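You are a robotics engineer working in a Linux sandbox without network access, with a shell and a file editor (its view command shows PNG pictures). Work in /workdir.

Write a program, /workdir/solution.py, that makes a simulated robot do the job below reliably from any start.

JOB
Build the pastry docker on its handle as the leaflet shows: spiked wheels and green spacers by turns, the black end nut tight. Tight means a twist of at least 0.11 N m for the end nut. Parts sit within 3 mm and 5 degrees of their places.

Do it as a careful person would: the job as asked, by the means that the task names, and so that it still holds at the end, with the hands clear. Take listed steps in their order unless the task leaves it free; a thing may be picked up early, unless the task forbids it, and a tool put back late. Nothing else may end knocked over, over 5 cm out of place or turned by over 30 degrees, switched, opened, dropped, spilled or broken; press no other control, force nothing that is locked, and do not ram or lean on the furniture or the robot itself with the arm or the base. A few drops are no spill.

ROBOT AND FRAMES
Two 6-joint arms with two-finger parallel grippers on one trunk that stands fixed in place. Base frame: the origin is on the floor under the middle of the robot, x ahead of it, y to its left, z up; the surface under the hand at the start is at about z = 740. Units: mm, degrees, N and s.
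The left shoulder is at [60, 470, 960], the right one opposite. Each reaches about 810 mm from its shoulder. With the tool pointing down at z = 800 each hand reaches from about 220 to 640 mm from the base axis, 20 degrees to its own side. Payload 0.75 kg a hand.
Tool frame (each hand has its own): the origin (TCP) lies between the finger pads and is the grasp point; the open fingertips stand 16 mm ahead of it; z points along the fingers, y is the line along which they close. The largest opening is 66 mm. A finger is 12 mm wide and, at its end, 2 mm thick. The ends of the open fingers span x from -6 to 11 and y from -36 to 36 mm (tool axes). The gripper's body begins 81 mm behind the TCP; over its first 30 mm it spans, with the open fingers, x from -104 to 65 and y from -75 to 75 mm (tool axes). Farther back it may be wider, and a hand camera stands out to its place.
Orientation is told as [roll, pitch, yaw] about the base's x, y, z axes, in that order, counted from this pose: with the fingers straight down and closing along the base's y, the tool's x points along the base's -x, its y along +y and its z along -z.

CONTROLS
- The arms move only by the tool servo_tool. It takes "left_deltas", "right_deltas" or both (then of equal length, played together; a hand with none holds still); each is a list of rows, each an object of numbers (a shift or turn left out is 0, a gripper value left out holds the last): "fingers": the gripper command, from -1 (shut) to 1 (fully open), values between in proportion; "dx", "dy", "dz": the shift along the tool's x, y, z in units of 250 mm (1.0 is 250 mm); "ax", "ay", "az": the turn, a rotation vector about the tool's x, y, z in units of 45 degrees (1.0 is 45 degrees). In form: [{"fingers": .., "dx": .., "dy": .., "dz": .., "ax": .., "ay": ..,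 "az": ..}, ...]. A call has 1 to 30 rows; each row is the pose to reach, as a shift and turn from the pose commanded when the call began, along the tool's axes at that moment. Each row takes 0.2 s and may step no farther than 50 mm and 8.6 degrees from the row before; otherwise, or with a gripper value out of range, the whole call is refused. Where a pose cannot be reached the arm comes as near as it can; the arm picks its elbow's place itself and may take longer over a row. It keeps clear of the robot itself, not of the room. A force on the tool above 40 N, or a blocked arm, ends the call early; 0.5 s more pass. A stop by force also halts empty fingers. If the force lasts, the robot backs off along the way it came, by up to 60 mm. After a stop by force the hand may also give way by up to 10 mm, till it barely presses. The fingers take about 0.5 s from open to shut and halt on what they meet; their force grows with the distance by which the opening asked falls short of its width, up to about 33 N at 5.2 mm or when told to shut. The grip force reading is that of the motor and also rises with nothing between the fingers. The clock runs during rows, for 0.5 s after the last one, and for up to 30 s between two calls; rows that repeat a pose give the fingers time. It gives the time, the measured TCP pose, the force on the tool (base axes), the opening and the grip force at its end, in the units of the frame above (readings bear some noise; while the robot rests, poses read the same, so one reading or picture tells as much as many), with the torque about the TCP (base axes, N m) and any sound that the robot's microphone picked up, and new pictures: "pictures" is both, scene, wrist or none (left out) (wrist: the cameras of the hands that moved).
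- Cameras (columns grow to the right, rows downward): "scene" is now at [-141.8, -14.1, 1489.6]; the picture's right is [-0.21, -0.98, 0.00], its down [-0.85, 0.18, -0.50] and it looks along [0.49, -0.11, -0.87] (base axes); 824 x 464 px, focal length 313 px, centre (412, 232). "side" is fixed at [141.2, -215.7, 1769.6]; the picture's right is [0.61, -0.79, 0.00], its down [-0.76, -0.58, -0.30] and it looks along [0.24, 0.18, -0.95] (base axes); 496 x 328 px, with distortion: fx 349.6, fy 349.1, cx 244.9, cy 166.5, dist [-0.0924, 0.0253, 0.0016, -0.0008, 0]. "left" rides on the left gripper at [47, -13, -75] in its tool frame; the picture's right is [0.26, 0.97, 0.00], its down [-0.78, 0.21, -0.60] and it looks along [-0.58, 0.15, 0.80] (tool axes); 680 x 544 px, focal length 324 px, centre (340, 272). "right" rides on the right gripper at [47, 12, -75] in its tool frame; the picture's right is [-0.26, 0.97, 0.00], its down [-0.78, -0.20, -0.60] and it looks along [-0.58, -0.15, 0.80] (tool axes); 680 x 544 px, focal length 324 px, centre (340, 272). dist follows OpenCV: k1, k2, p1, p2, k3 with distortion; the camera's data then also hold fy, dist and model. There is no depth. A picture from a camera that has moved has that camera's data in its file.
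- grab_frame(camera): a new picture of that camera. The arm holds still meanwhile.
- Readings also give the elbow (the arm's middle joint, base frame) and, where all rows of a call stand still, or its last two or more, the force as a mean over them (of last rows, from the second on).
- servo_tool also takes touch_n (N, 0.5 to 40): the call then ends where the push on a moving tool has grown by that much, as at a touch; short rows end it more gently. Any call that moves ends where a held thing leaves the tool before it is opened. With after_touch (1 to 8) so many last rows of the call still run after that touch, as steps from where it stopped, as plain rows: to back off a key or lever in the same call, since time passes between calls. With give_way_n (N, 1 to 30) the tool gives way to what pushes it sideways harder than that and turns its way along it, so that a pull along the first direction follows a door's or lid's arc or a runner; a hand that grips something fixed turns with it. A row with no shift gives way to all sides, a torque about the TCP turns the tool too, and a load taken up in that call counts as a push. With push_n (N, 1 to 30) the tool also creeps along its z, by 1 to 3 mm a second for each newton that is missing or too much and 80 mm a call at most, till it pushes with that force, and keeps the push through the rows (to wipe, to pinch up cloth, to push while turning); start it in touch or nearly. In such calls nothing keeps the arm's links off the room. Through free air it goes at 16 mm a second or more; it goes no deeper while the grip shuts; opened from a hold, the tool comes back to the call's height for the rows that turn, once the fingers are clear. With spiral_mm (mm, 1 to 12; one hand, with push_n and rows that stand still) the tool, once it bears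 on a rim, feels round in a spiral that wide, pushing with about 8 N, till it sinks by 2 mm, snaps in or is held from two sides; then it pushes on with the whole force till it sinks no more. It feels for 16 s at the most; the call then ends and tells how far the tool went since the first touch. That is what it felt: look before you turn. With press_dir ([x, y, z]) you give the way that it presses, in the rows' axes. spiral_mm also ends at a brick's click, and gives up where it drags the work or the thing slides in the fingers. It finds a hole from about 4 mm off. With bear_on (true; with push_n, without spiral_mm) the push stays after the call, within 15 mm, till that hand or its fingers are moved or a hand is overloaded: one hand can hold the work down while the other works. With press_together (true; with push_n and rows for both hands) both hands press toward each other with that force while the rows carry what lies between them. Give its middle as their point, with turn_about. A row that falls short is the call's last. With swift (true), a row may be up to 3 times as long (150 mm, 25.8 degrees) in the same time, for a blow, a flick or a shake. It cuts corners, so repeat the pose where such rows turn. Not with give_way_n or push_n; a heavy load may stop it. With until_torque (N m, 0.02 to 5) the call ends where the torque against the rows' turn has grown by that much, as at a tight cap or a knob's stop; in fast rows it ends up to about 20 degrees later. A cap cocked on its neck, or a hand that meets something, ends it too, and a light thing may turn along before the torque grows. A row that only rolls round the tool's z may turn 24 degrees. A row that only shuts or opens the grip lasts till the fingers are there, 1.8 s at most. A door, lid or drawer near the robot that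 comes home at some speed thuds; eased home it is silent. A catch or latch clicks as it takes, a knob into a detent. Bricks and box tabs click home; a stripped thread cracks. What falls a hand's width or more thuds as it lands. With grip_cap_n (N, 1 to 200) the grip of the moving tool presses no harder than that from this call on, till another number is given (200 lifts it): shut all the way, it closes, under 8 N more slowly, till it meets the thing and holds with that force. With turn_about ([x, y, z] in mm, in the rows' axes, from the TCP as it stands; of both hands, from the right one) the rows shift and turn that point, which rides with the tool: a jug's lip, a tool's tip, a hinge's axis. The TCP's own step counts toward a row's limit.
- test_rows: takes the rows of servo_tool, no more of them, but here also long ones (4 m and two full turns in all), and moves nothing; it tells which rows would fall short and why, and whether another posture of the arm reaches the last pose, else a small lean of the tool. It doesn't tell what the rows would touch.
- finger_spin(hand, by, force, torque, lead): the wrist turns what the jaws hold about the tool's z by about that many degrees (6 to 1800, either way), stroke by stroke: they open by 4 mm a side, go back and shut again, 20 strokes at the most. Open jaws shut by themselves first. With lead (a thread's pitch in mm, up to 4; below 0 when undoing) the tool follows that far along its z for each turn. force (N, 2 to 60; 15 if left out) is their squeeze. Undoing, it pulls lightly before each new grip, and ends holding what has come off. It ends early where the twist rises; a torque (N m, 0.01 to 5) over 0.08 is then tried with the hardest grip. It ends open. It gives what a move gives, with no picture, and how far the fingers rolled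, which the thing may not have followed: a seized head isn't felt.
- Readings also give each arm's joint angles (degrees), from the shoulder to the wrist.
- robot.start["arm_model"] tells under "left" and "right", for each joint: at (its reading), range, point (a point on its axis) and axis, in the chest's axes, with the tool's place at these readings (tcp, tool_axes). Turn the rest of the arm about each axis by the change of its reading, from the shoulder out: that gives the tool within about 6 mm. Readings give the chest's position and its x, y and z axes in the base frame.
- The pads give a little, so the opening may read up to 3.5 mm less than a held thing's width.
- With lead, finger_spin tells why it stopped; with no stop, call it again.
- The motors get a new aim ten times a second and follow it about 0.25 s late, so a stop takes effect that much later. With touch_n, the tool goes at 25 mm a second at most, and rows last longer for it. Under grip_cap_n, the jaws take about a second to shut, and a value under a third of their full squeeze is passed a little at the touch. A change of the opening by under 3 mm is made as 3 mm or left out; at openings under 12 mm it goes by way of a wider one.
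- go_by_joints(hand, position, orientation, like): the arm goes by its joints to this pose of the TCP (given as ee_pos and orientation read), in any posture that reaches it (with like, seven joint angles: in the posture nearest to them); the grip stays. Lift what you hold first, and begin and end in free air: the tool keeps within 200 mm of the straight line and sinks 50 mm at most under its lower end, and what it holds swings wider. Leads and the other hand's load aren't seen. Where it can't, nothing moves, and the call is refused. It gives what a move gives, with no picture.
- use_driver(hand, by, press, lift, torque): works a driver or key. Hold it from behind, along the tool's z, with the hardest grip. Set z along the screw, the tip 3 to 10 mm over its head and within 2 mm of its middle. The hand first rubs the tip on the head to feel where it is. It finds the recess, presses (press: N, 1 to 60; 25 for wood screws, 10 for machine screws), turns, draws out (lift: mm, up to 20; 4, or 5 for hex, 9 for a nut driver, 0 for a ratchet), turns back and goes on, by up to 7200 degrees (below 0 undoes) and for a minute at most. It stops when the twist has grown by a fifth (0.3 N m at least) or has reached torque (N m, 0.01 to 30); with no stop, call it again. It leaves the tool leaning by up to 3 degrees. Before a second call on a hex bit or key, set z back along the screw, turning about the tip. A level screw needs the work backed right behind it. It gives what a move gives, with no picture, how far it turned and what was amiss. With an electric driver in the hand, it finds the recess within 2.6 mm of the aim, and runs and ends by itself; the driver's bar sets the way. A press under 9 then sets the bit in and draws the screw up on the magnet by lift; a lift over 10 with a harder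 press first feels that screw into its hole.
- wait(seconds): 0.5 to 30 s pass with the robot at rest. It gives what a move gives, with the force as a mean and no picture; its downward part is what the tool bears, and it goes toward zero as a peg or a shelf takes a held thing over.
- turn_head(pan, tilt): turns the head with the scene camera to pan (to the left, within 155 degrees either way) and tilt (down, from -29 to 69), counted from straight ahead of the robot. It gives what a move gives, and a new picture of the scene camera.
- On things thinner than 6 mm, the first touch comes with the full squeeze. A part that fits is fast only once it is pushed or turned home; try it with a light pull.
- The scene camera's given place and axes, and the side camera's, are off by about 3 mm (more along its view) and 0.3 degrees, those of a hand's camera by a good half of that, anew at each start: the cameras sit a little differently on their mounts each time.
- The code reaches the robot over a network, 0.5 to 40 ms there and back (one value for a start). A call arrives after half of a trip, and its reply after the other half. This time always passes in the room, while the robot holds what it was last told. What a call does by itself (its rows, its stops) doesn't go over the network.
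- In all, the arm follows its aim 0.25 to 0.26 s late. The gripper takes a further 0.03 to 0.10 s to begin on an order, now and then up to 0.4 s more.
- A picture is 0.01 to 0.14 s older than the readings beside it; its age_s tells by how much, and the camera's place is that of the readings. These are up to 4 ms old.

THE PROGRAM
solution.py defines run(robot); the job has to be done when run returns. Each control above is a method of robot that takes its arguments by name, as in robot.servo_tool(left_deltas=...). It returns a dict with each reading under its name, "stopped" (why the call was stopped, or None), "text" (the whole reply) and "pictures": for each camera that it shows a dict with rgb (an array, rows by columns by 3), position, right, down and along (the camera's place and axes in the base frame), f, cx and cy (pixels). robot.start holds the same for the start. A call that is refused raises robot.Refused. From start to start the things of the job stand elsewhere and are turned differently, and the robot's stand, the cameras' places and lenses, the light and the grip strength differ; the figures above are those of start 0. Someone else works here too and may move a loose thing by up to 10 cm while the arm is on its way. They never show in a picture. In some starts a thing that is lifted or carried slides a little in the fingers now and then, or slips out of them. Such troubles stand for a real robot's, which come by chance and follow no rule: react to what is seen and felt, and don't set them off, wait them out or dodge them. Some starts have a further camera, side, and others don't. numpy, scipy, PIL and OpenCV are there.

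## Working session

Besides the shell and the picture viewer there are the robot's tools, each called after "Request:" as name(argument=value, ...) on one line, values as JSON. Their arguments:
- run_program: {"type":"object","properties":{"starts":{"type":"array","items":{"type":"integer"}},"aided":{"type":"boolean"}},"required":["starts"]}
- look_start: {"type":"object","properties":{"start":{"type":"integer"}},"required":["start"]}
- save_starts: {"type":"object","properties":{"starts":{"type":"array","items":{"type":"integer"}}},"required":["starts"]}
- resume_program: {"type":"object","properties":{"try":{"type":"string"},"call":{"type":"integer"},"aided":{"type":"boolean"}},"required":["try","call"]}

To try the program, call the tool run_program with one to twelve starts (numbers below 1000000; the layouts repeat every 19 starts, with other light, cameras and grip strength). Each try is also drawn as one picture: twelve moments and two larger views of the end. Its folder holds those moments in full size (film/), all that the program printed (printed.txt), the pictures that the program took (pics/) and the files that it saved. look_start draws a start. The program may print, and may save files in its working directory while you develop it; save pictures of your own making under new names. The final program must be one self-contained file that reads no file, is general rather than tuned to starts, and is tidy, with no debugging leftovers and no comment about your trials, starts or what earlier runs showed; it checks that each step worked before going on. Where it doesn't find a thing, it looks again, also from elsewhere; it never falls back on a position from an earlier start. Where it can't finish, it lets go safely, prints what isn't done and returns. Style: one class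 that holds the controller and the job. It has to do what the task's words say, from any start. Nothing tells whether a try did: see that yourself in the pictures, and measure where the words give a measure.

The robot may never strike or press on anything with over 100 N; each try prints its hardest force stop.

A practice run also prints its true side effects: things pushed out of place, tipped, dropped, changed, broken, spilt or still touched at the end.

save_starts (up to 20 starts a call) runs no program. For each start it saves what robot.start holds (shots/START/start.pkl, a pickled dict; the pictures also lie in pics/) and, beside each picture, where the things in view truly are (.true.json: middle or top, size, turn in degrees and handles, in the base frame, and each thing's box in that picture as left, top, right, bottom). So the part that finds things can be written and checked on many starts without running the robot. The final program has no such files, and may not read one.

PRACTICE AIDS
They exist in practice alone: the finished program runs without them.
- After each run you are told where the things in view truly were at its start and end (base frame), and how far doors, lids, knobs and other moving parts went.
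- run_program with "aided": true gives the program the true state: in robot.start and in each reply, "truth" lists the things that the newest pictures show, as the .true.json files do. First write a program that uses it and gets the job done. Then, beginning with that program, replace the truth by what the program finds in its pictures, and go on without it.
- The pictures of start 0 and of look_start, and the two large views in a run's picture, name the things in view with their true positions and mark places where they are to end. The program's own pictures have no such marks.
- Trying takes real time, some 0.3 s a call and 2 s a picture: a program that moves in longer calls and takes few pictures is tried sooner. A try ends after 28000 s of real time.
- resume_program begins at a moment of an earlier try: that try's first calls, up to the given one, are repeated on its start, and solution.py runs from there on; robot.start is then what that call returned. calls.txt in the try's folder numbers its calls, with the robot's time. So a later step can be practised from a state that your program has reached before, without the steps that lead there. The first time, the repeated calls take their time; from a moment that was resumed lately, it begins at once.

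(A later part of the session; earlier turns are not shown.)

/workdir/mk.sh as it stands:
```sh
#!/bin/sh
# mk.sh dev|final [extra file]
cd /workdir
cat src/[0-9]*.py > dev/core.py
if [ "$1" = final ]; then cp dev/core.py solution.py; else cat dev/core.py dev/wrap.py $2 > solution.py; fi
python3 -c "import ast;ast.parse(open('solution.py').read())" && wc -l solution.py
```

```bash
cd /workdir && cat src/40_plan.py src/50_job.py
```

```text
    # ------------------------------------------------------------ planning

    def clearance(self, arm, tool, opening, besides=None, stack_top=None):
        """How far the hand, its load and the forearm stay from all things but one part."""
        fingers = np.vstack([(body[:, None] * share + body * (1 - share)).reshape(-1, 3)
                             for body in finger_bodies(opening) for share in (0.1, 0.26, 0.42)])
        load = carry(arm.held.grip, drum(arm.held.kind)) if arm.held else np.zeros((0, 3))
        wrist = carry(tool, arm.wrist)
        forearm = np.linspace(wrist, (wrist + arm.shoulder) / 2, 12) - (0, 0, 40)
        points = np.vstack([carry(tool, np.vstack([HAND * (1, -arm.side, 1), fingers, load])), forearm])
        gaps = [gap_to_box(points, DECK)]
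        gaps += [gap_to_post((points - self.place_of(part)) @ part.axes, KINDS[part.kind].radius,
                             KINDS[part.kind].height) for part in self.parts if part is not besides]
        if self.cradle_found:
            local = carry(inverse(self.cradle()), points)
            gaps += [gap_to_box(local, body) for body in CRADLE + HANDLE]
            gaps.append(gap_to_post(local, KINDS["wheel"].radius, stack_top or self.stack_top()))
            foot = max(LEAFLET_FOOT, carry(inverse(self.cradle()), tool[:3, 3])[0] + 45)
            gaps.append((foot + LEAFLET_LEAN * local[:, 2] - local[:, 0]).min())
        return min(gaps)

    @staticmethod
    def grasp_pose(name, place, yaw, pitch):
        """The tool's pose with the fingertips on either side of a part, just over its underside."""
        axes = tool_axes(yaw, pitch)
        height = place[2] + 1.0 - (box((-0.4, 9.4), (0,), (FINGERTIP,)) @ axes[2]).min()
        across = KINDS[name].seat - 0.06 * pitch
        along = (place[2] + 5 - height - across * axes[2, 0]) / axes[2, 2]
        return pose((*(place - axes @ (across, 0, along))[:2], height), axes)

    def aim_grasp(self, grasp):
        """Fits a grasp to its part. An upright pad spans two of a wheel's spikes; a leaning one takes one squarely."""
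        part = grasp.part
        if part.kind == "wheel":
            spike = heading(part.axes[:, 0]) + (0 if grasp.pitch else 15)
            grasp.yaw += (spike - grasp.yaw + 15) % 30 - 15
        grasp.slant = abs(tool_axes(grasp.yaw)[:, 1] @ part.axes[:, 2]) * KINDS[part.kind].radius
        place = self.place_of(part) + 5 * part.axes[:, 2] - (0, 0, 5 + np.clip(part.lift, 0, grasp.slant + 2))
        grasp.tool = self.grasp_pose(part.kind, place, grasp.yaw, grasp.pitch)
        grasp.lookout = nudged(grasp.tool, (0, 0, HOVER + 0.6 * min(grasp.pitch, 0)))

    def grasp_cost(self, arm, name, tool, besides=None, stack_top=None):
        """What a cramped or stretched grasp costs; endless where it cannot be done."""
        stretch = np.linalg.norm(carry(tool, arm.wrist) - arm.shoulder)
        room = self.clearance(arm, tool, KINDS[name].opening, besides, stack_top) if stretch < REACH else 0
        if room < 3 or any(self.motors_for(arm, nudged(tool, (0, 0, up))) is None for up in (0, HOVER)):
            return np.inf
        return 5 * max(0, 14 - room) + max(0, stretch - REACH + 20)

    def plan_grasp(self, part, former=None, stack_top=None):
        """The cheapest way to take a part, or None. Only a part held level in the right hand goes on to the axle."""
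        options = []
        for arm in self.arms.values():
            for pitch in (0, 8, -8, 15, -15, 22, -22, 30, -30, 36, -36, -42):
                for yaw in range(-180, 180, 30 if part.kind == "wheel" else 15):
                    direct = arm.hand == "right" and not pitch and not part.propped
                    option = Record(part=part, arm=arm, yaw=yaw, pitch=pitch, direct=direct)
                    self.aim_grasp(option)
                    option.cost = (0 if direct else 35) + 0.8 * abs(pitch) + 0.15 * abs(option.yaw) + 8 * option.slant
                    if former and self.same_grasp(option, former):
                        option.cost -= 20
                    options.append(option)
        best = Record(cost=np.inf)
        for option in sorted(options, key=lambda option: option.cost):
            if option.cost >= best.cost:
                break
            option.cost += self.grasp_cost(option.arm, part.kind, option.tool, part, stack_top)
            best = min(best, option, key=lambda option: option.cost)
        return best if np.isfinite(best.cost) else None

    @staticmethod
    def same_grasp(grasp, other):
        return grasp.arm is other.arm and grasp.pitch == other.pitch and abs(grasp.yaw - other.yaw) < 10

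    def plan_relay(self, arm, yaw, pitch):
        """Where, and at what yaw, to set a held part down so that the right hand can take it upright."""
        name, best = arm.held.kind, Record(cost=np.inf)
        options = [Record(place=place, yaw=turned, cost=np.linalg.norm(place - self.tool(arm)[:3, 3]) / 20 + cost)
                   for place in box(np.arange(262, 480, 15), np.arange(-330, 40, 15), (TABLE,))
                   for turned, cost in ((yaw, 0), (0, 10), (-45 * arm.side, 10))]
        for option in sorted(options, key=lambda option: option.cost):
            if option.cost >= best.cost:
                break
            option.cost += self.grasp_cost(arm, name, self.grasp_pose(name, option.place, option.yaw, pitch))
            if option.cost < best.cost:
                option.cost += self.grasp_cost(self.arms["right"], name, self.grasp_pose(name, option.place, 0, 0),
                                               stack_top=SHOULDER)
            best = min(best, option, key=lambda option: option.cost)
        if not np.isfinite(best.cost):
            raise Setback(f"there is no free place to set a {name} down")
        return best.place, best.yaw

    def overhead(self, arm, tool):
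        """The pose above this one at the height of travel, drawn in where the arm is too short."""
        raised = nudged(tool, (0, 0, max(0.0, TRAVEL_HEIGHT - tool[2, 3])))
        wrist = carry(raised, arm.wrist) - arm.shoulder
        span = np.sqrt((REACH - 6) ** 2 - wrist[2] ** 2)
        return nudged(raised, -wrist * (1, 1, 0) * max(0.0, 1 - span / np.linalg.norm(wrist[:2])))

    def travel(self, arm, goal):
        """Takes the tool to a pose: directly where the way is clear, else over the top of everything."""
        ends = [self.motors_for(arm, tool) for tool in (goal, self.overhead(arm, goal))]
        if ends[0] is None or ends[1] is None:
            raise Setback(f"the {arm.hand} arm cannot reach that far")
        path = self.sweep(arm, arm.motors, ends[0], 25)
        gaps = [self.clearance(arm, self.tool(arm, motors), arm.opening) for motors in [arm.motors] + path]
        if min(gaps) < min(12, gaps[0] - 1, gaps[-1] - 1) or min(gaps) < 3:
            path = self.line(arm, arm.motors, self.overhead(arm, self.tool(arm)), 25)
            path += self.sweep(arm, path[-1], ends[1], 30)
            path += self.line(arm, path[-1], goal, 25)
        self.follow(arm, path, settle=1)

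    def park(self, arm):
        """Takes a hand to its own side, out of the way."""
        parked = pose((270, 340 * arm.side, 980), tool_axes(0))
        if np.linalg.norm(difference(self.tool(arm), parked)[:3]) > 40:
            self.slide(arm, self.overhead(arm, self.tool(arm)), 25)
            self.travel(arm, parked)

    def make_room(self, arm):
        self.park(self.arms["left" if arm.hand == "right" else "right"])

    # ------------------------------------------------------------ fetching a part

    def survey(self, hand, places):
        """Looks the table over from a few places."""
        arm = self.arms[hand]
        self.make_room(arm)
        for x, y, z, yaw, pitch in places:
            goal = pose((x, y, z), tool_axes(yaw, pitch))
            if self.motors_for(arm, goal) is not None:
                self.travel(arm, goal)
                self.look(arm)

    def choose(self, name, most_doubts):
        """The best grasp of any part of a kind, or None.

        A part that lies on another, or that the growing stack would block, comes first."""
        best = (np.inf, None)
        for part in self.parts:
            place = self.place_of(part)
            doubts = sum(kind == name and np.linalg.norm(place - where) < 25 for kind, where in self.doubts)
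            local = carry(inverse(self.cradle()), place)
            of_the_kit = abs(local[1]) < KIT_WIDTH and (local[0] < LEAFLET_FOOT - 20 or part.solid)
            grasp = part.kind == name and doubts <= most_doubts and of_the_kit and self.plan_grasp(part)
            if grasp:
                later = self.plan_grasp(part, stack_top=SHOULDER) if np.linalg.norm(local) < 140 else grasp
                urgency = 3 * (later.cost - grasp.cost) if later else 300
                cost = grasp.cost - urgency - 80 * part.propped + 30 * doubts + 100 / (1 + part.seen) ** 2
                best = min(best, (cost, grasp), key=lambda option: option[0])
        return best[1]

    def find(self, name):
        """A grasp of a part of a kind, if need be after looking the table over again."""
        grasp = self.choose(name, 1)
        for places in (SURVEY, SECOND_SURVEY):
            for hand in reversed(HANDS) if name == "wheel" else HANDS:
                if not grasp:
                    self.survey(hand, places[hand])
                    grasp = self.choose(name, 1 if places is SURVEY and hand == "right" else ATTEMPTS)
        if not grasp:
            raise Setback(f"no {name} was found within reach")
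        return grasp

    def look_at(self, arm, part):
        if not any(other is part for other in self.look(arm).parts):
            self.drop_part(part)
            raise Setback(f"the {part.kind} is not where it was seen")

    def hover(self, grasp):
        """Brings a hand over a part and plans the grasp anew from what it sees there."""
        for _ in range(4):
            self.make_room(grasp.arm)
            self.travel(grasp.arm, grasp.lookout)
            self.look_at(grasp.arm, grasp.part)
            former, grasp = grasp, self.plan_grasp(grasp.part, grasp)
            if not grasp:
                break
            if self.same_grasp(grasp, former) and np.linalg.norm(difference(grasp.tool, former.tool)[:3]) < 15:
                return grasp
        raise Setback(f"there is no way to take the {former.part.kind}")

    def land(self, arm, goal, within):
        """Brings the tool to a pose at the table without bearing down on it. Tells whether it got down."""
        self.slide(arm, goal, 6)
        if self.tool(arm)[2, 3] < goal[2, 3] + 6:
            self.place_exactly(arm, goal, (within, 1.0), tries=2)
        short = self.tool(arm)[2, 3] - goal[2, 3]
        if short > 1.0:
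            self.follow(arm, [arm.motors])
        if short < 3.5:
            self.place_exactly(arm, nudged(goal, (0, 0, max(short, 0.0))), (within, 1.2), tries=4)
        return short < 3.5

    def pick(self, grasp):
        """Takes a part off the table, looking at it twice on the way. Returns the grasp that holds it."""
        part, kind = grasp.part, KINDS[grasp.part.kind]
        self.doubts.append((part.kind, self.place_of(part)))
        grasp = self.hover(grasp)
        arm, close = grasp.arm, (0, 0, kind.height + 14)
        if abs(arm.opening - kind.opening) > 3:
            self.set_fingers(arm, kind.opening)
        self.slide(arm, nudged(grasp.tool, close), settle=1)
        self.look_at(arm, part)
        self.aim_grasp(grasp)
        if self.clearance(arm, grasp.tool, kind.opening, part) < 1:
            raise Setback(f"there is no room to take the {part.kind}")
        self.place_exactly(arm, nudged(grasp.tool, close), (2.5, 6))
        if not self.land(arm, grasp.tool, kind.play):
            raise Setback(f"the fingers do not get down beside the {part.kind}")
        self.take_hold(arm, part.kind, pose(self.place_of(part), part.axes))
        self.drop_part(part)
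        self.doubts.pop()
        self.slide(arm, nudged(grasp.tool, (0, 0, 35)), 10, settle=1)
        self.see_held(arm, self.snap(arm))
        return grasp

    def take_hold(self, arm, name, where):
        grip = inverse(self.tool(arm)) @ where
        self.set_fingers(arm, 0)
        if abs(arm.opening + 1.5 - 2 * KINDS[name].radius) > 4:
            raise Setback(f"the fingers did not close on the {name}")
        arm.held = Record(kind=name, grip=nudged(grip, (0, -grip[1, 3], 0)))

    def let_go(self, arm, opening):
        arm.held = None
        self.set_fingers(arm, opening)

    def set_down(self, arm):
        """Sets the held part down where the right hand can take it upright."""
        name = arm.held.kind
        pitch = np.degrees(np.arcsin(self.tool(arm)[2, 0]))
        for _ in range(4):
            place, yaw = self.plan_relay(arm, self.yaw_of(arm), pitch)
            axes = tool_axes(yaw, pitch)
            self.travel(arm, pose(place + (0, 0, 35) - axes @ arm.held.grip[:3, 3], axes))
            self.see_held(arm, self.look(arm))
            if self.clearance(arm, self.grasp_pose(name, place, yaw, pitch), KINDS[name].opening) > 1:
                break
        goal = pose(place - axes @ arm.held.grip[:3, 3], axes)
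        self.land(arm, goal, 6)
        self.let_go(arm, KINDS[name].opening)
        self.add_part(name, place).solid = True
        self.slide(arm, nudged(goal, (0, 0, HOVER)), settle=1)
        self.look(arm)

    def fetch(self, name):
        """Gets a part of a kind into the upright right hand."""
        for _ in range(3):
            grasp = self.pick(self.find(name))
            if grasp.direct:
                return
            self.set_down(grasp.arm)
        raise Setback(f"the right hand cannot take the {name} upright")

    # ------------------------------------------------------------ at the axle

    def yaw_of(self, arm):
        return heading(self.tool(arm)[:3, 1] @ rotation((0, 0, 90)))

    def height_of_held(self, arm):
        return (self.tool(arm) @ arm.held.grip)[2, 3] - TABLE

    def on_axle(self, height):
        """The point of the axle's line at a height over the table."""
        return carry(self.cradle(), (0, 0, height)) + self.tip * min(1.0, height / AXLE_TIP)

    def over_axle(self, arm, height, yaw=None):
        """The right hand's pose that has the held part, or one that it might hold, round the axle."""
        grip = arm.held.grip[:3, 3] if arm.held else (4, 0, FINGERTIP + 1)
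        axes = tool_axes(self.state[14] + 15 if yaw is None else yaw)
        return pose(self.on_axle(height) - axes @ grip, axes)

    def go_to_axle(self, arm, goal):
        """Brings the hand to the axle, and with the posture the joint errors that were measured there."""
        self.make_room(arm)
        self.offered |= bool(arm.held)
        self.travel(arm, goal)
        self.state[arm.errors], self.state[12:15] = self.state_at_axle[arm.errors], self.state_at_axle[12:15]

    def measure_axle(self):
        """Looks the table over, then measures the cradle from the posture in which the right hand works at it."""
        arm = self.arms["right"]
        for hand in reversed(HANDS):
            self.survey(hand, SURVEY[hand])
        for place in CRADLE_SURVEY:
            if not self.cradle_found:
                self.survey("right", [place])
        if not self.cradle_found:
            raise Setback("the handle's cradle was not found")
        shown = []
        for height in (50, 24, 8):
            self.travel(arm, self.over_axle(arm, AXLE_TIP + height))
            shown.append(self.look(arm).shows_cradle)
        if not any(shown[1:]):
            self.cradle_found = False
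            raise Setback("the handle's cradle is not where it was seen")
        self.state_at_axle = self.state[:15].copy()

    def beside_tip(self, arm, yaw, aside):
        """The pose from which the camera looks straight down on the tip, past the held part."""
        axes = self.over_axle(arm, AXLE_TIP, yaw)[:3, :3]
        return pose(self.on_axle(AXLE_TIP + 7) - axes @ (*aside, arm.held.grip[2, 3]), axes)

    def meet_tip(self, arm, yaw, within, depth, attempt):
        """Lines the held part up with the tip by sight and lowers it that far past the tip's end."""
        for aside in np.roll(ASIDES, -attempt, axis=0):
            self.place_exactly(arm, self.beside_tip(arm, yaw, aside), (3, 3))
            view = self.snap(arm)
            if self.see_held(arm, view) and self.see_tip(arm, view):
                break
        else:
            raise Setback(f"the {arm.held.kind} and the axle's tip cannot be made out")
        goal = self.over_axle(arm, AXLE_TIP + 3.5, yaw)
        goal = nudged(goal, difference(self.tool(arm), self.tool(arm, self.dip(arm, 3.5)))[:3] * (1, 1, 0))
        self.slide(arm, nudged(goal, (0, 0, 1.5)), 12)
        self.place_exactly(arm, goal, (within, 1.5), tries=12)
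        self.follow(arm, [self.dip(arm, self.height_of_held(arm) - AXLE_TIP + depth)])

    def thread(self, arm):
        """Lowers the held part along the axle on to the stack and lets go of it."""
        self.go_to_axle(arm, self.beside_tip(arm, None, ASIDES[0]))
        low = max(self.stack_top() + 2, LOWEST_RELEASE)
        for attempt in range(4):
            self.meet_tip(arm, None, 1.1, 7, attempt)
            if self.height_of_held(arm) < AXLE_TIP - 3.5:
                self.slide(arm, self.over_axle(arm, low), 9)
                if self.height_of_held(arm) < low + 4:
                    self.let_go(arm, FULL_OPENING)
                    self.slide(arm, self.over_axle(arm, AXLE_TIP + 10))
                    return
            self.slide(arm, self.over_axle(arm, AXLE_TIP + 9), 12)
        raise Setback(f"the {arm.held.kind} does not go on the axle")

    def is_on_axle(self, arm, name):
        """Looks whether a part of a kind has come to lie on top of the stack."""
        height = AXLE_TIP + (20 if name == "nut" else 10)
        if np.linalg.norm(difference(self.tool(arm), self.over_axle(arm, height))) > 15:
            self.go_to_axle(arm, self.over_axle(arm, height))
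        for yaw in (15, -15):
            self.place_exactly(arm, self.over_axle(arm, height, self.state[14] + yaw), (12, 6))
            view = self.snap(arm)
            if name == "nut":
                seen = self.nut = self.see_between_fingers(arm, view, name, pose(self.on_axle(NUT_SEAT + 4)))
            else:
                seen = self.see_on_axle(arm, view, name, self.stack_top())
            if seen is not None:
                return True
        return False

    # ------------------------------------------------------------ the nut

    def start_nut(self, arm):
        """Sets the held nut on the tip and gives it a first turn, until its thread has caught."""
        self.go_to_axle(arm, self.over_axle(arm, AXLE_TIP + 16))
        for attempt in range(3):
            self.place_exactly(arm, self.over_axle(arm, AXLE_TIP + 9, self.yaw_of(arm)), (8, 3))
            self.roll(arm, -STROKE, 23)
            self.meet_tip(arm, self.yaw_of(arm), 0.5, 2.3, attempt)
            self.roll(arm, STROKE, 11, until_torque=0.1)
            if self.holds_fast(arm):
                self.nut = self.tool(arm) @ arm.held.grip
                return
        self.slide(arm, self.over_axle(arm, AXLE_TIP + 12, self.yaw_of(arm)))
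        raise Setback("the nut's thread does not catch")

    def height_over_wheel(self, arm):
        """How far the tool is over the top wheel, by sight; not a number where that cannot be made out."""
        view = self.snap(arm)
        wheel = self.see_on_axle(arm, view, "wheel", self.stack_top() - KINDS["wheel"].height)
        return np.nan if wheel is None else carry(inverse(view.tool), wheel)[2]

    def holds_fast(self, arm):
        """Pulls lightly on the nut: unless its thread has caught, the wheels stay behind."""
        height, gap = self.height_of_held(arm), self.height_over_wheel(arm)
        for _ in range(4):
            if self.height_of_held(arm) < height + 2.5:
                self.follow(arm, [self.dip(arm, self.height_of_held(arm) - height - 4)])
        if self.height_over_wheel(arm) > gap + 1.2:
            return False
        self.follow(arm, [self.dip(arm, self.height_of_held(arm) - height)])
        return True

    def regrip_nut(self, arm):
        """Lets go of the nut, turns the wrist back, finds the nut and takes it round its middle."""
        self.let_go(arm, KINDS["nut"].opening)
        self.roll(arm, -STROKE, 23)
        for _ in range(3):
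            seen = self.see_between_fingers(arm, self.snap(arm), "nut", self.nut)
            self.nut = self.nut if seen is None else seen
            axes = tool_axes(self.yaw_of(arm))
            goal = pose(np.r_[self.nut[:2, 3], TABLE + NUT_SEAT] - axes @ (KINDS["nut"].seat, 0, FINGERTIP), axes)
            near = np.linalg.norm(difference(goal, self.tool(arm))[:3]) < 10
            self.place_exactly(arm, goal, (0.9, 1.3))
            if seen is not None and near:
                break
        self.take_hold(arm, "nut", self.nut)

    def try_twist(self, arm, idle):
        """Turns the held nut on in small steps. Returns the twist that it bears over the last two of them."""
        twists = []
        while len(twists) < 2 or len(twists) < 8 and 0.04 < min(twists[-2:]) < TWIST + TWIST_MARGIN:
            self.roll(arm, arm.command[5] + 3, 3)
            twists.append(arm.twist - idle)
        return min(twists[-2:])

    def tighten_nut(self, arm):
        """Runs the nut down stroke by stroke, until it is on its seat and bears the twist."""
        idle = []
        for _ in range(16):
            self.regrip_nut(arm)
            if self.nut[2, 3] < TABLE + NUT_SEAT + 2:
                self.twist = self.try_twist(arm, np.median(idle) if idle else IDLE_TWIST)
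                if self.twist >= TWIST + TWIST_MARGIN:
                    return self.let_go(arm, FULL_OPENING)
            if not self.roll(arm, STROKE, 11, until_torque=0.1):
                idle.append(arm.twist)
            self.nut = pose((self.tool(arm) @ arm.held.grip)[:3, 3])
        raise Setback("the nut does not get tight")

    # ------------------------------------------------------------ the whole job

    def recover(self):
        """Empties the hands and raises them: a part on the axle stays there, any other is set down."""
        for arm in self.arms.values():
            if arm.held and self.nut is None:
                self.slide(arm, self.overhead(arm, self.tool(arm)))
                self.set_down(arm)
            if arm.fingers < -0.9:
                self.let_go(arm, min(FULL_OPENING, max(arm.opening + 20, 36)))
            if self.tool(arm)[2, 3] < TRAVEL_HEIGHT - 10:
                self.slide(arm, self.overhead(arm, self.tool(arm)), settle=1)
            if arm.fingers < 1:
                self.set_fingers(arm, FULL_OPENING)
            self.look(arm)

    def put_on(self, name):
        """Puts the next part on the axle, unless an earlier attempt has left it there."""
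        arm = self.arms["right"]
        if not (self.offered and self.is_on_axle(arm, name)):
            self.fetch(name)
            if name == "nut":
                self.start_nut(arm)
            else:
                self.thread(arm)
                if not self.is_on_axle(arm, name):
                    raise Setback(f"the {name} is not on the stack")
        if name == "nut":
            self.tighten_nut(arm)
        self.stack.append(name)
        self.offered = False

    def persist(self, step, *arguments):
        """Does a step of the job, starting it again after each setback. Tells whether it got done."""
        for attempt in range(ATTEMPTS):
            try:
                if attempt:
                    self.recover()
                step(*arguments)
                return True
            except (Setback, self.robot.Refused) as setback:
                print(f"Setback: {setback}.")
        return False

    def withdraw(self):
        self.recover()
        for arm in self.arms.values():
            self.park(arm)

    def build(self):
        if self.persist(self.measure_axle):
            for name in ORDER:
                if not self.persist(self.put_on, name):
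                    break
        clear = self.persist(self.withdraw)
        if len(self.stack) == len(ORDER):
            print(f"The docker is built; its nut bore a twist of {self.twist:.2f} N m.")
        else:
            print("Not done. Still to be put on or tightened: " + ", ".join(ORDER[len(self.stack):]) + ".")
        if not clear:
            print("Not done: the hands could not be emptied and taken clear.")


def run(robot):
    DockerBuilder(robot).build()
```

```bash
cd /workdir && cat dev/wrap.py; ./mk.sh dev
```

```text
# ---------------------------------------------------------------- development wrapper
import pickle, copy, time, traceback
import builtins
LOG = open('log.txt', 'w')
def print(*a):
    builtins.print(*a, file=LOG, flush=True)
    if str(a[0])[:1].isupper() and not str(a[0]).startswith('Trace'): builtins.print(*a)
np.set_printoptions(suppress=True, linewidth=220, precision=1)
NAME = {'spiked wheel': 'wheel', 'green spacer': 'spacer', 'end nut': 'nut'}


class Spy:
    def __init__(s, robot):
        s.robot, s.start, s.Refused, s.n, s.truth, s.log = robot, robot.start, robot.Refused, 0, robot.start.get('truth'), []

    def __getattr__(s, name):
        def call(**kw):
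            s.n += 1
            reply = getattr(s.robot, name)(**kw)
            if name == 'grab_frame':
                s.truth = reply.get('truth'); s.picture = reply['pictures']
            elif name not in ('servo_tool',) or reply['stopped'] or 'sound' in reply or 'heard' in reply['text']:
                print(f'  [{s.n}] {name}', {k: v for k, v in kw.items() if 'deltas' not in k}, 'stopped:', reply['stopped'], '|', ' / '.join(l for l in reply['text'].split('\n') if not l.startswith(('left_', 'right_', 'chest', 'head', 'clock')))[:600])
            s.log.append((s.n, name, kw, {k: v for k, v in reply.items() if k not in ('pictures',)}))
            return reply
        return call


class Dev(DockerBuilder):
    def __init__(s, robot):
        s.looks = []; s.depth = 0
        super().__init__(Spy(robot))

    def say(s, *a):
        print(f"[{s.robot.n} t={s.reply['clock']:.0f}]", *a)

    def snapshot(s):
        return copy.deepcopy({k: v for k, v in s.__dict__.items() if k not in ('robot', 'looks', 'reply')})

    def snap(s, arm):
        before = s.snapshot()
        view = super().snap(arm)
        picture = s.robot.picture[arm.hand]
        s.looks.append(dict(n=s.robot.n, hand=arm.hand, state=before, truth=s.robot.truth, picture={k: v for k, v in picture.items() if k != 'rgb'}))
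        return view

    def flying(s):
        if not any(a.held for a in s.arms.values()): return ''
        c = [t for t in s.robot.log[-1][3].get('truth') or [] if t['name'] in NAME and t['centre'][2] > 750]
        return max(c, key=lambda t: t['centre'][2])['centre'] if c else ''

    def true_cradle(s):
        for t in s.robot.truth or []:
            if t['name'] == 'docker handle':
                a = np.radians(t['yaw'] + 90)
                return np.r_[np.array(t['centre'][:2]) - 83.6 * np.array([np.cos(a), np.sin(a)]), t['yaw'] + 90]

    def look(s, arm):
        before = s.tool(arm); t0 = time.process_time()
        view = super().look(arm)
        text = ''
        for p in view.parts:
            c = [s.place_of(p)[:2] - t['centre'][:2] for t in s.robot.truth or [] if NAME.get(t['name']) == p.kind]
            text += ' ' + p.kind[0] + (f'P{p.lift:.0f}/{np.degrees(np.arccos(p.axes[2, 2])):.0f}' if p.propped else '') + (str(np.round(min(c, key=np.linalg.norm)).astype(int)) if c else '')
        c = s.true_cradle()
        s.say('look', arm.hand, 'at', s.tool(arm)[:3, 3], 'moved', difference(s.tool(arm), before), 'cradle', view.shows_cradle, '' if c is None else s.state[12:15] - c, text, 'map', ''.join(sorted(p.kind[0] for p in s.parts)), f'{time.process_time() - t0:.1f}s')
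        return view

    def see_held(s, arm, view):
        before = arm.held.grip
        ok = super().see_held(arm, view)
        s.say('  held', ok, s.held_score and round(s.held_score, 2), arm.held.grip[:3, 3] if arm.held else None, 'change', difference(arm.held.grip, before) if arm.held else None, 'opening', arm.opening)
        return ok

    def see_tip(s, arm, view):
        r = super().see_tip(arm, view)
        s.say('  tip', s.tip, r, np.round(np.array(s.tip_score, float) * 100), [(t['centre'], t.get('tilt')) for t in s.robot.truth or [] if t['name'] == 'docker handle'])
        return r

    def follow(s, arm, path, settle=0):
        goal = s.tool(arm, path[-1]); n = len(path)
        r = super().follow(arm, path, settle)
        if VERBOSE: s.say('  move', arm.hand, n, 'to', goal[:3, 3], 'miss', difference(s.tool(arm), goal), 'F', arm.force, s.flying())
        return r

    def see_on_axle(s, arm, view, name, height):
        r = super().see_on_axle(arm, view, name, height)
        s.say('  stack', name, r is not None, s.stack_score and np.round(s.stack_score, 2).tolist())
        return r

    def height_over_wheel(s, arm):
        r = super().height_over_wheel(arm)
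        s.say('  gap', round(float(r), 2), s.true_nut())
        return r

    def true_nut(s):
        return [(t['centre'], t['yaw'], t.get('tilt')) for t in s.reply.get('truth') or [] if t['name'] in ('end nut', 'docker handle')]

    def roll(s, arm, angle, pace, **options):
        r = super().roll(arm, angle, pace, **options)
        s.say('  roll', round(angle, 1), pace, options or '', 'j6', round(arm.motors[5], 1), 'tool', s.tool(arm)[:3, 3], 'Fz', arm.force[2], 'Tz', s.reply['right_wrist_torque'][2], 'open', arm.opening, arm.squeeze, r or '', s.true_nut())
        return r

    def set_fingers(s, arm, opening):
        r = super().set_fingers(arm, opening)
        if VERBOSE or opening == 0: s.say('  fingers', arm.hand, opening, '->', arm.opening, arm.squeeze, 'F', arm.force, s.reply['stopped'] or '')
        return r

    def pick(s, grasp):
        s.say('PICK', grasp.part.kind, s.place_of(grasp.part)[:2], grasp.arm.hand, f'yaw {grasp.yaw:.0f} pitch {grasp.pitch} cost {grasp.cost:.0f}')
        r = super().pick(grasp)
        s.say('picked', r.arm.hand, f'yaw {r.yaw:.0f} pitch {r.pitch} cost {r.cost:.0f}')
        return r


def announce(name):
    def method(s, *a, **k):
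        if name not in ('land', 'try_twist'): s.say(name.upper())
        r = getattr(DockerBuilder, name)(s, *a, **k)
        if r is not None and (name, r) != ('land', True): s.say(name, '->', r)
        return r
    setattr(Dev, name, method)


for _name in ('set_down', 'thread', 'start_nut', 'regrip_nut', 'tighten_nut', 'survey', 'recover', 'is_on_axle', 'land', 'try_twist'):
    announce(_name)
VERBOSE = True


def run(robot):
    b = Dev(robot)
    try:
        b.build()
    except Exception:
        print(traceback.format_exc()); builtins.print(traceback.format_exc()[-200:])
    finally:
        pickle.dump(dict(looks=b.looks, log=b.robot.log, final=b.snapshot(), start={k: v for k, v in robot.start.items()}), open('log.pkl', 'wb'))


def resumed(robot, run, n):
    """A builder in the state that it had before picture n of an earlier try."""
    d = pickle.load(open(f'/workdir/runs/{run}/log.pkl', 'rb'))
    b = Dev.__new__(Dev)
    b.__dict__.update([l for l in d['looks'] if l['n'] == n][0]['state'])
    b.robot = Spy(robot); b.looks = []; b.robot.n = n - 1
    b.robot.log.append((0, 'start', {}, {k: v for k, v in robot.start.items() if k != 'pictures'}))
    b.note(robot.start)
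    for hand, arm in b.arms.items():
        if not hasattr(arm, 'command'):
            arm.command = b.solve(arm, commanded(run, n - 1, hand), arm.motors); arm.trim = np.zeros(6)
    return b


def finish(b):
    pickle.dump(dict(looks=b.looks, log=b.robot.log, final=b.snapshot(), start=None), open('log.pkl', 'wb'))

def commanded(run, upto, hand='right'):
    d = pickle.load(open(f'/workdir/runs/{run}/log.pkl', 'rb'))
    cmd = DockerBuilder.read_pose(d['start'], hand)
    for n, name, kw, r in d['log']:
        if n > upto: break
        rows = kw.get(hand + '_deltas')
        if rows:
            w = rows[-1]
            cmd = cmd @ pose([250 * w.get(k, 0) for k in ('dx', 'dy', 'dz')], rotation([45 * w.get(k, 0) for k in ('ax', 'ay', 'az')]))
        if name == 'servo_tool' and r['stopped']: cmd = DockerBuilder.read_pose(r, hand)
    return cmd


1530 solution.py
```

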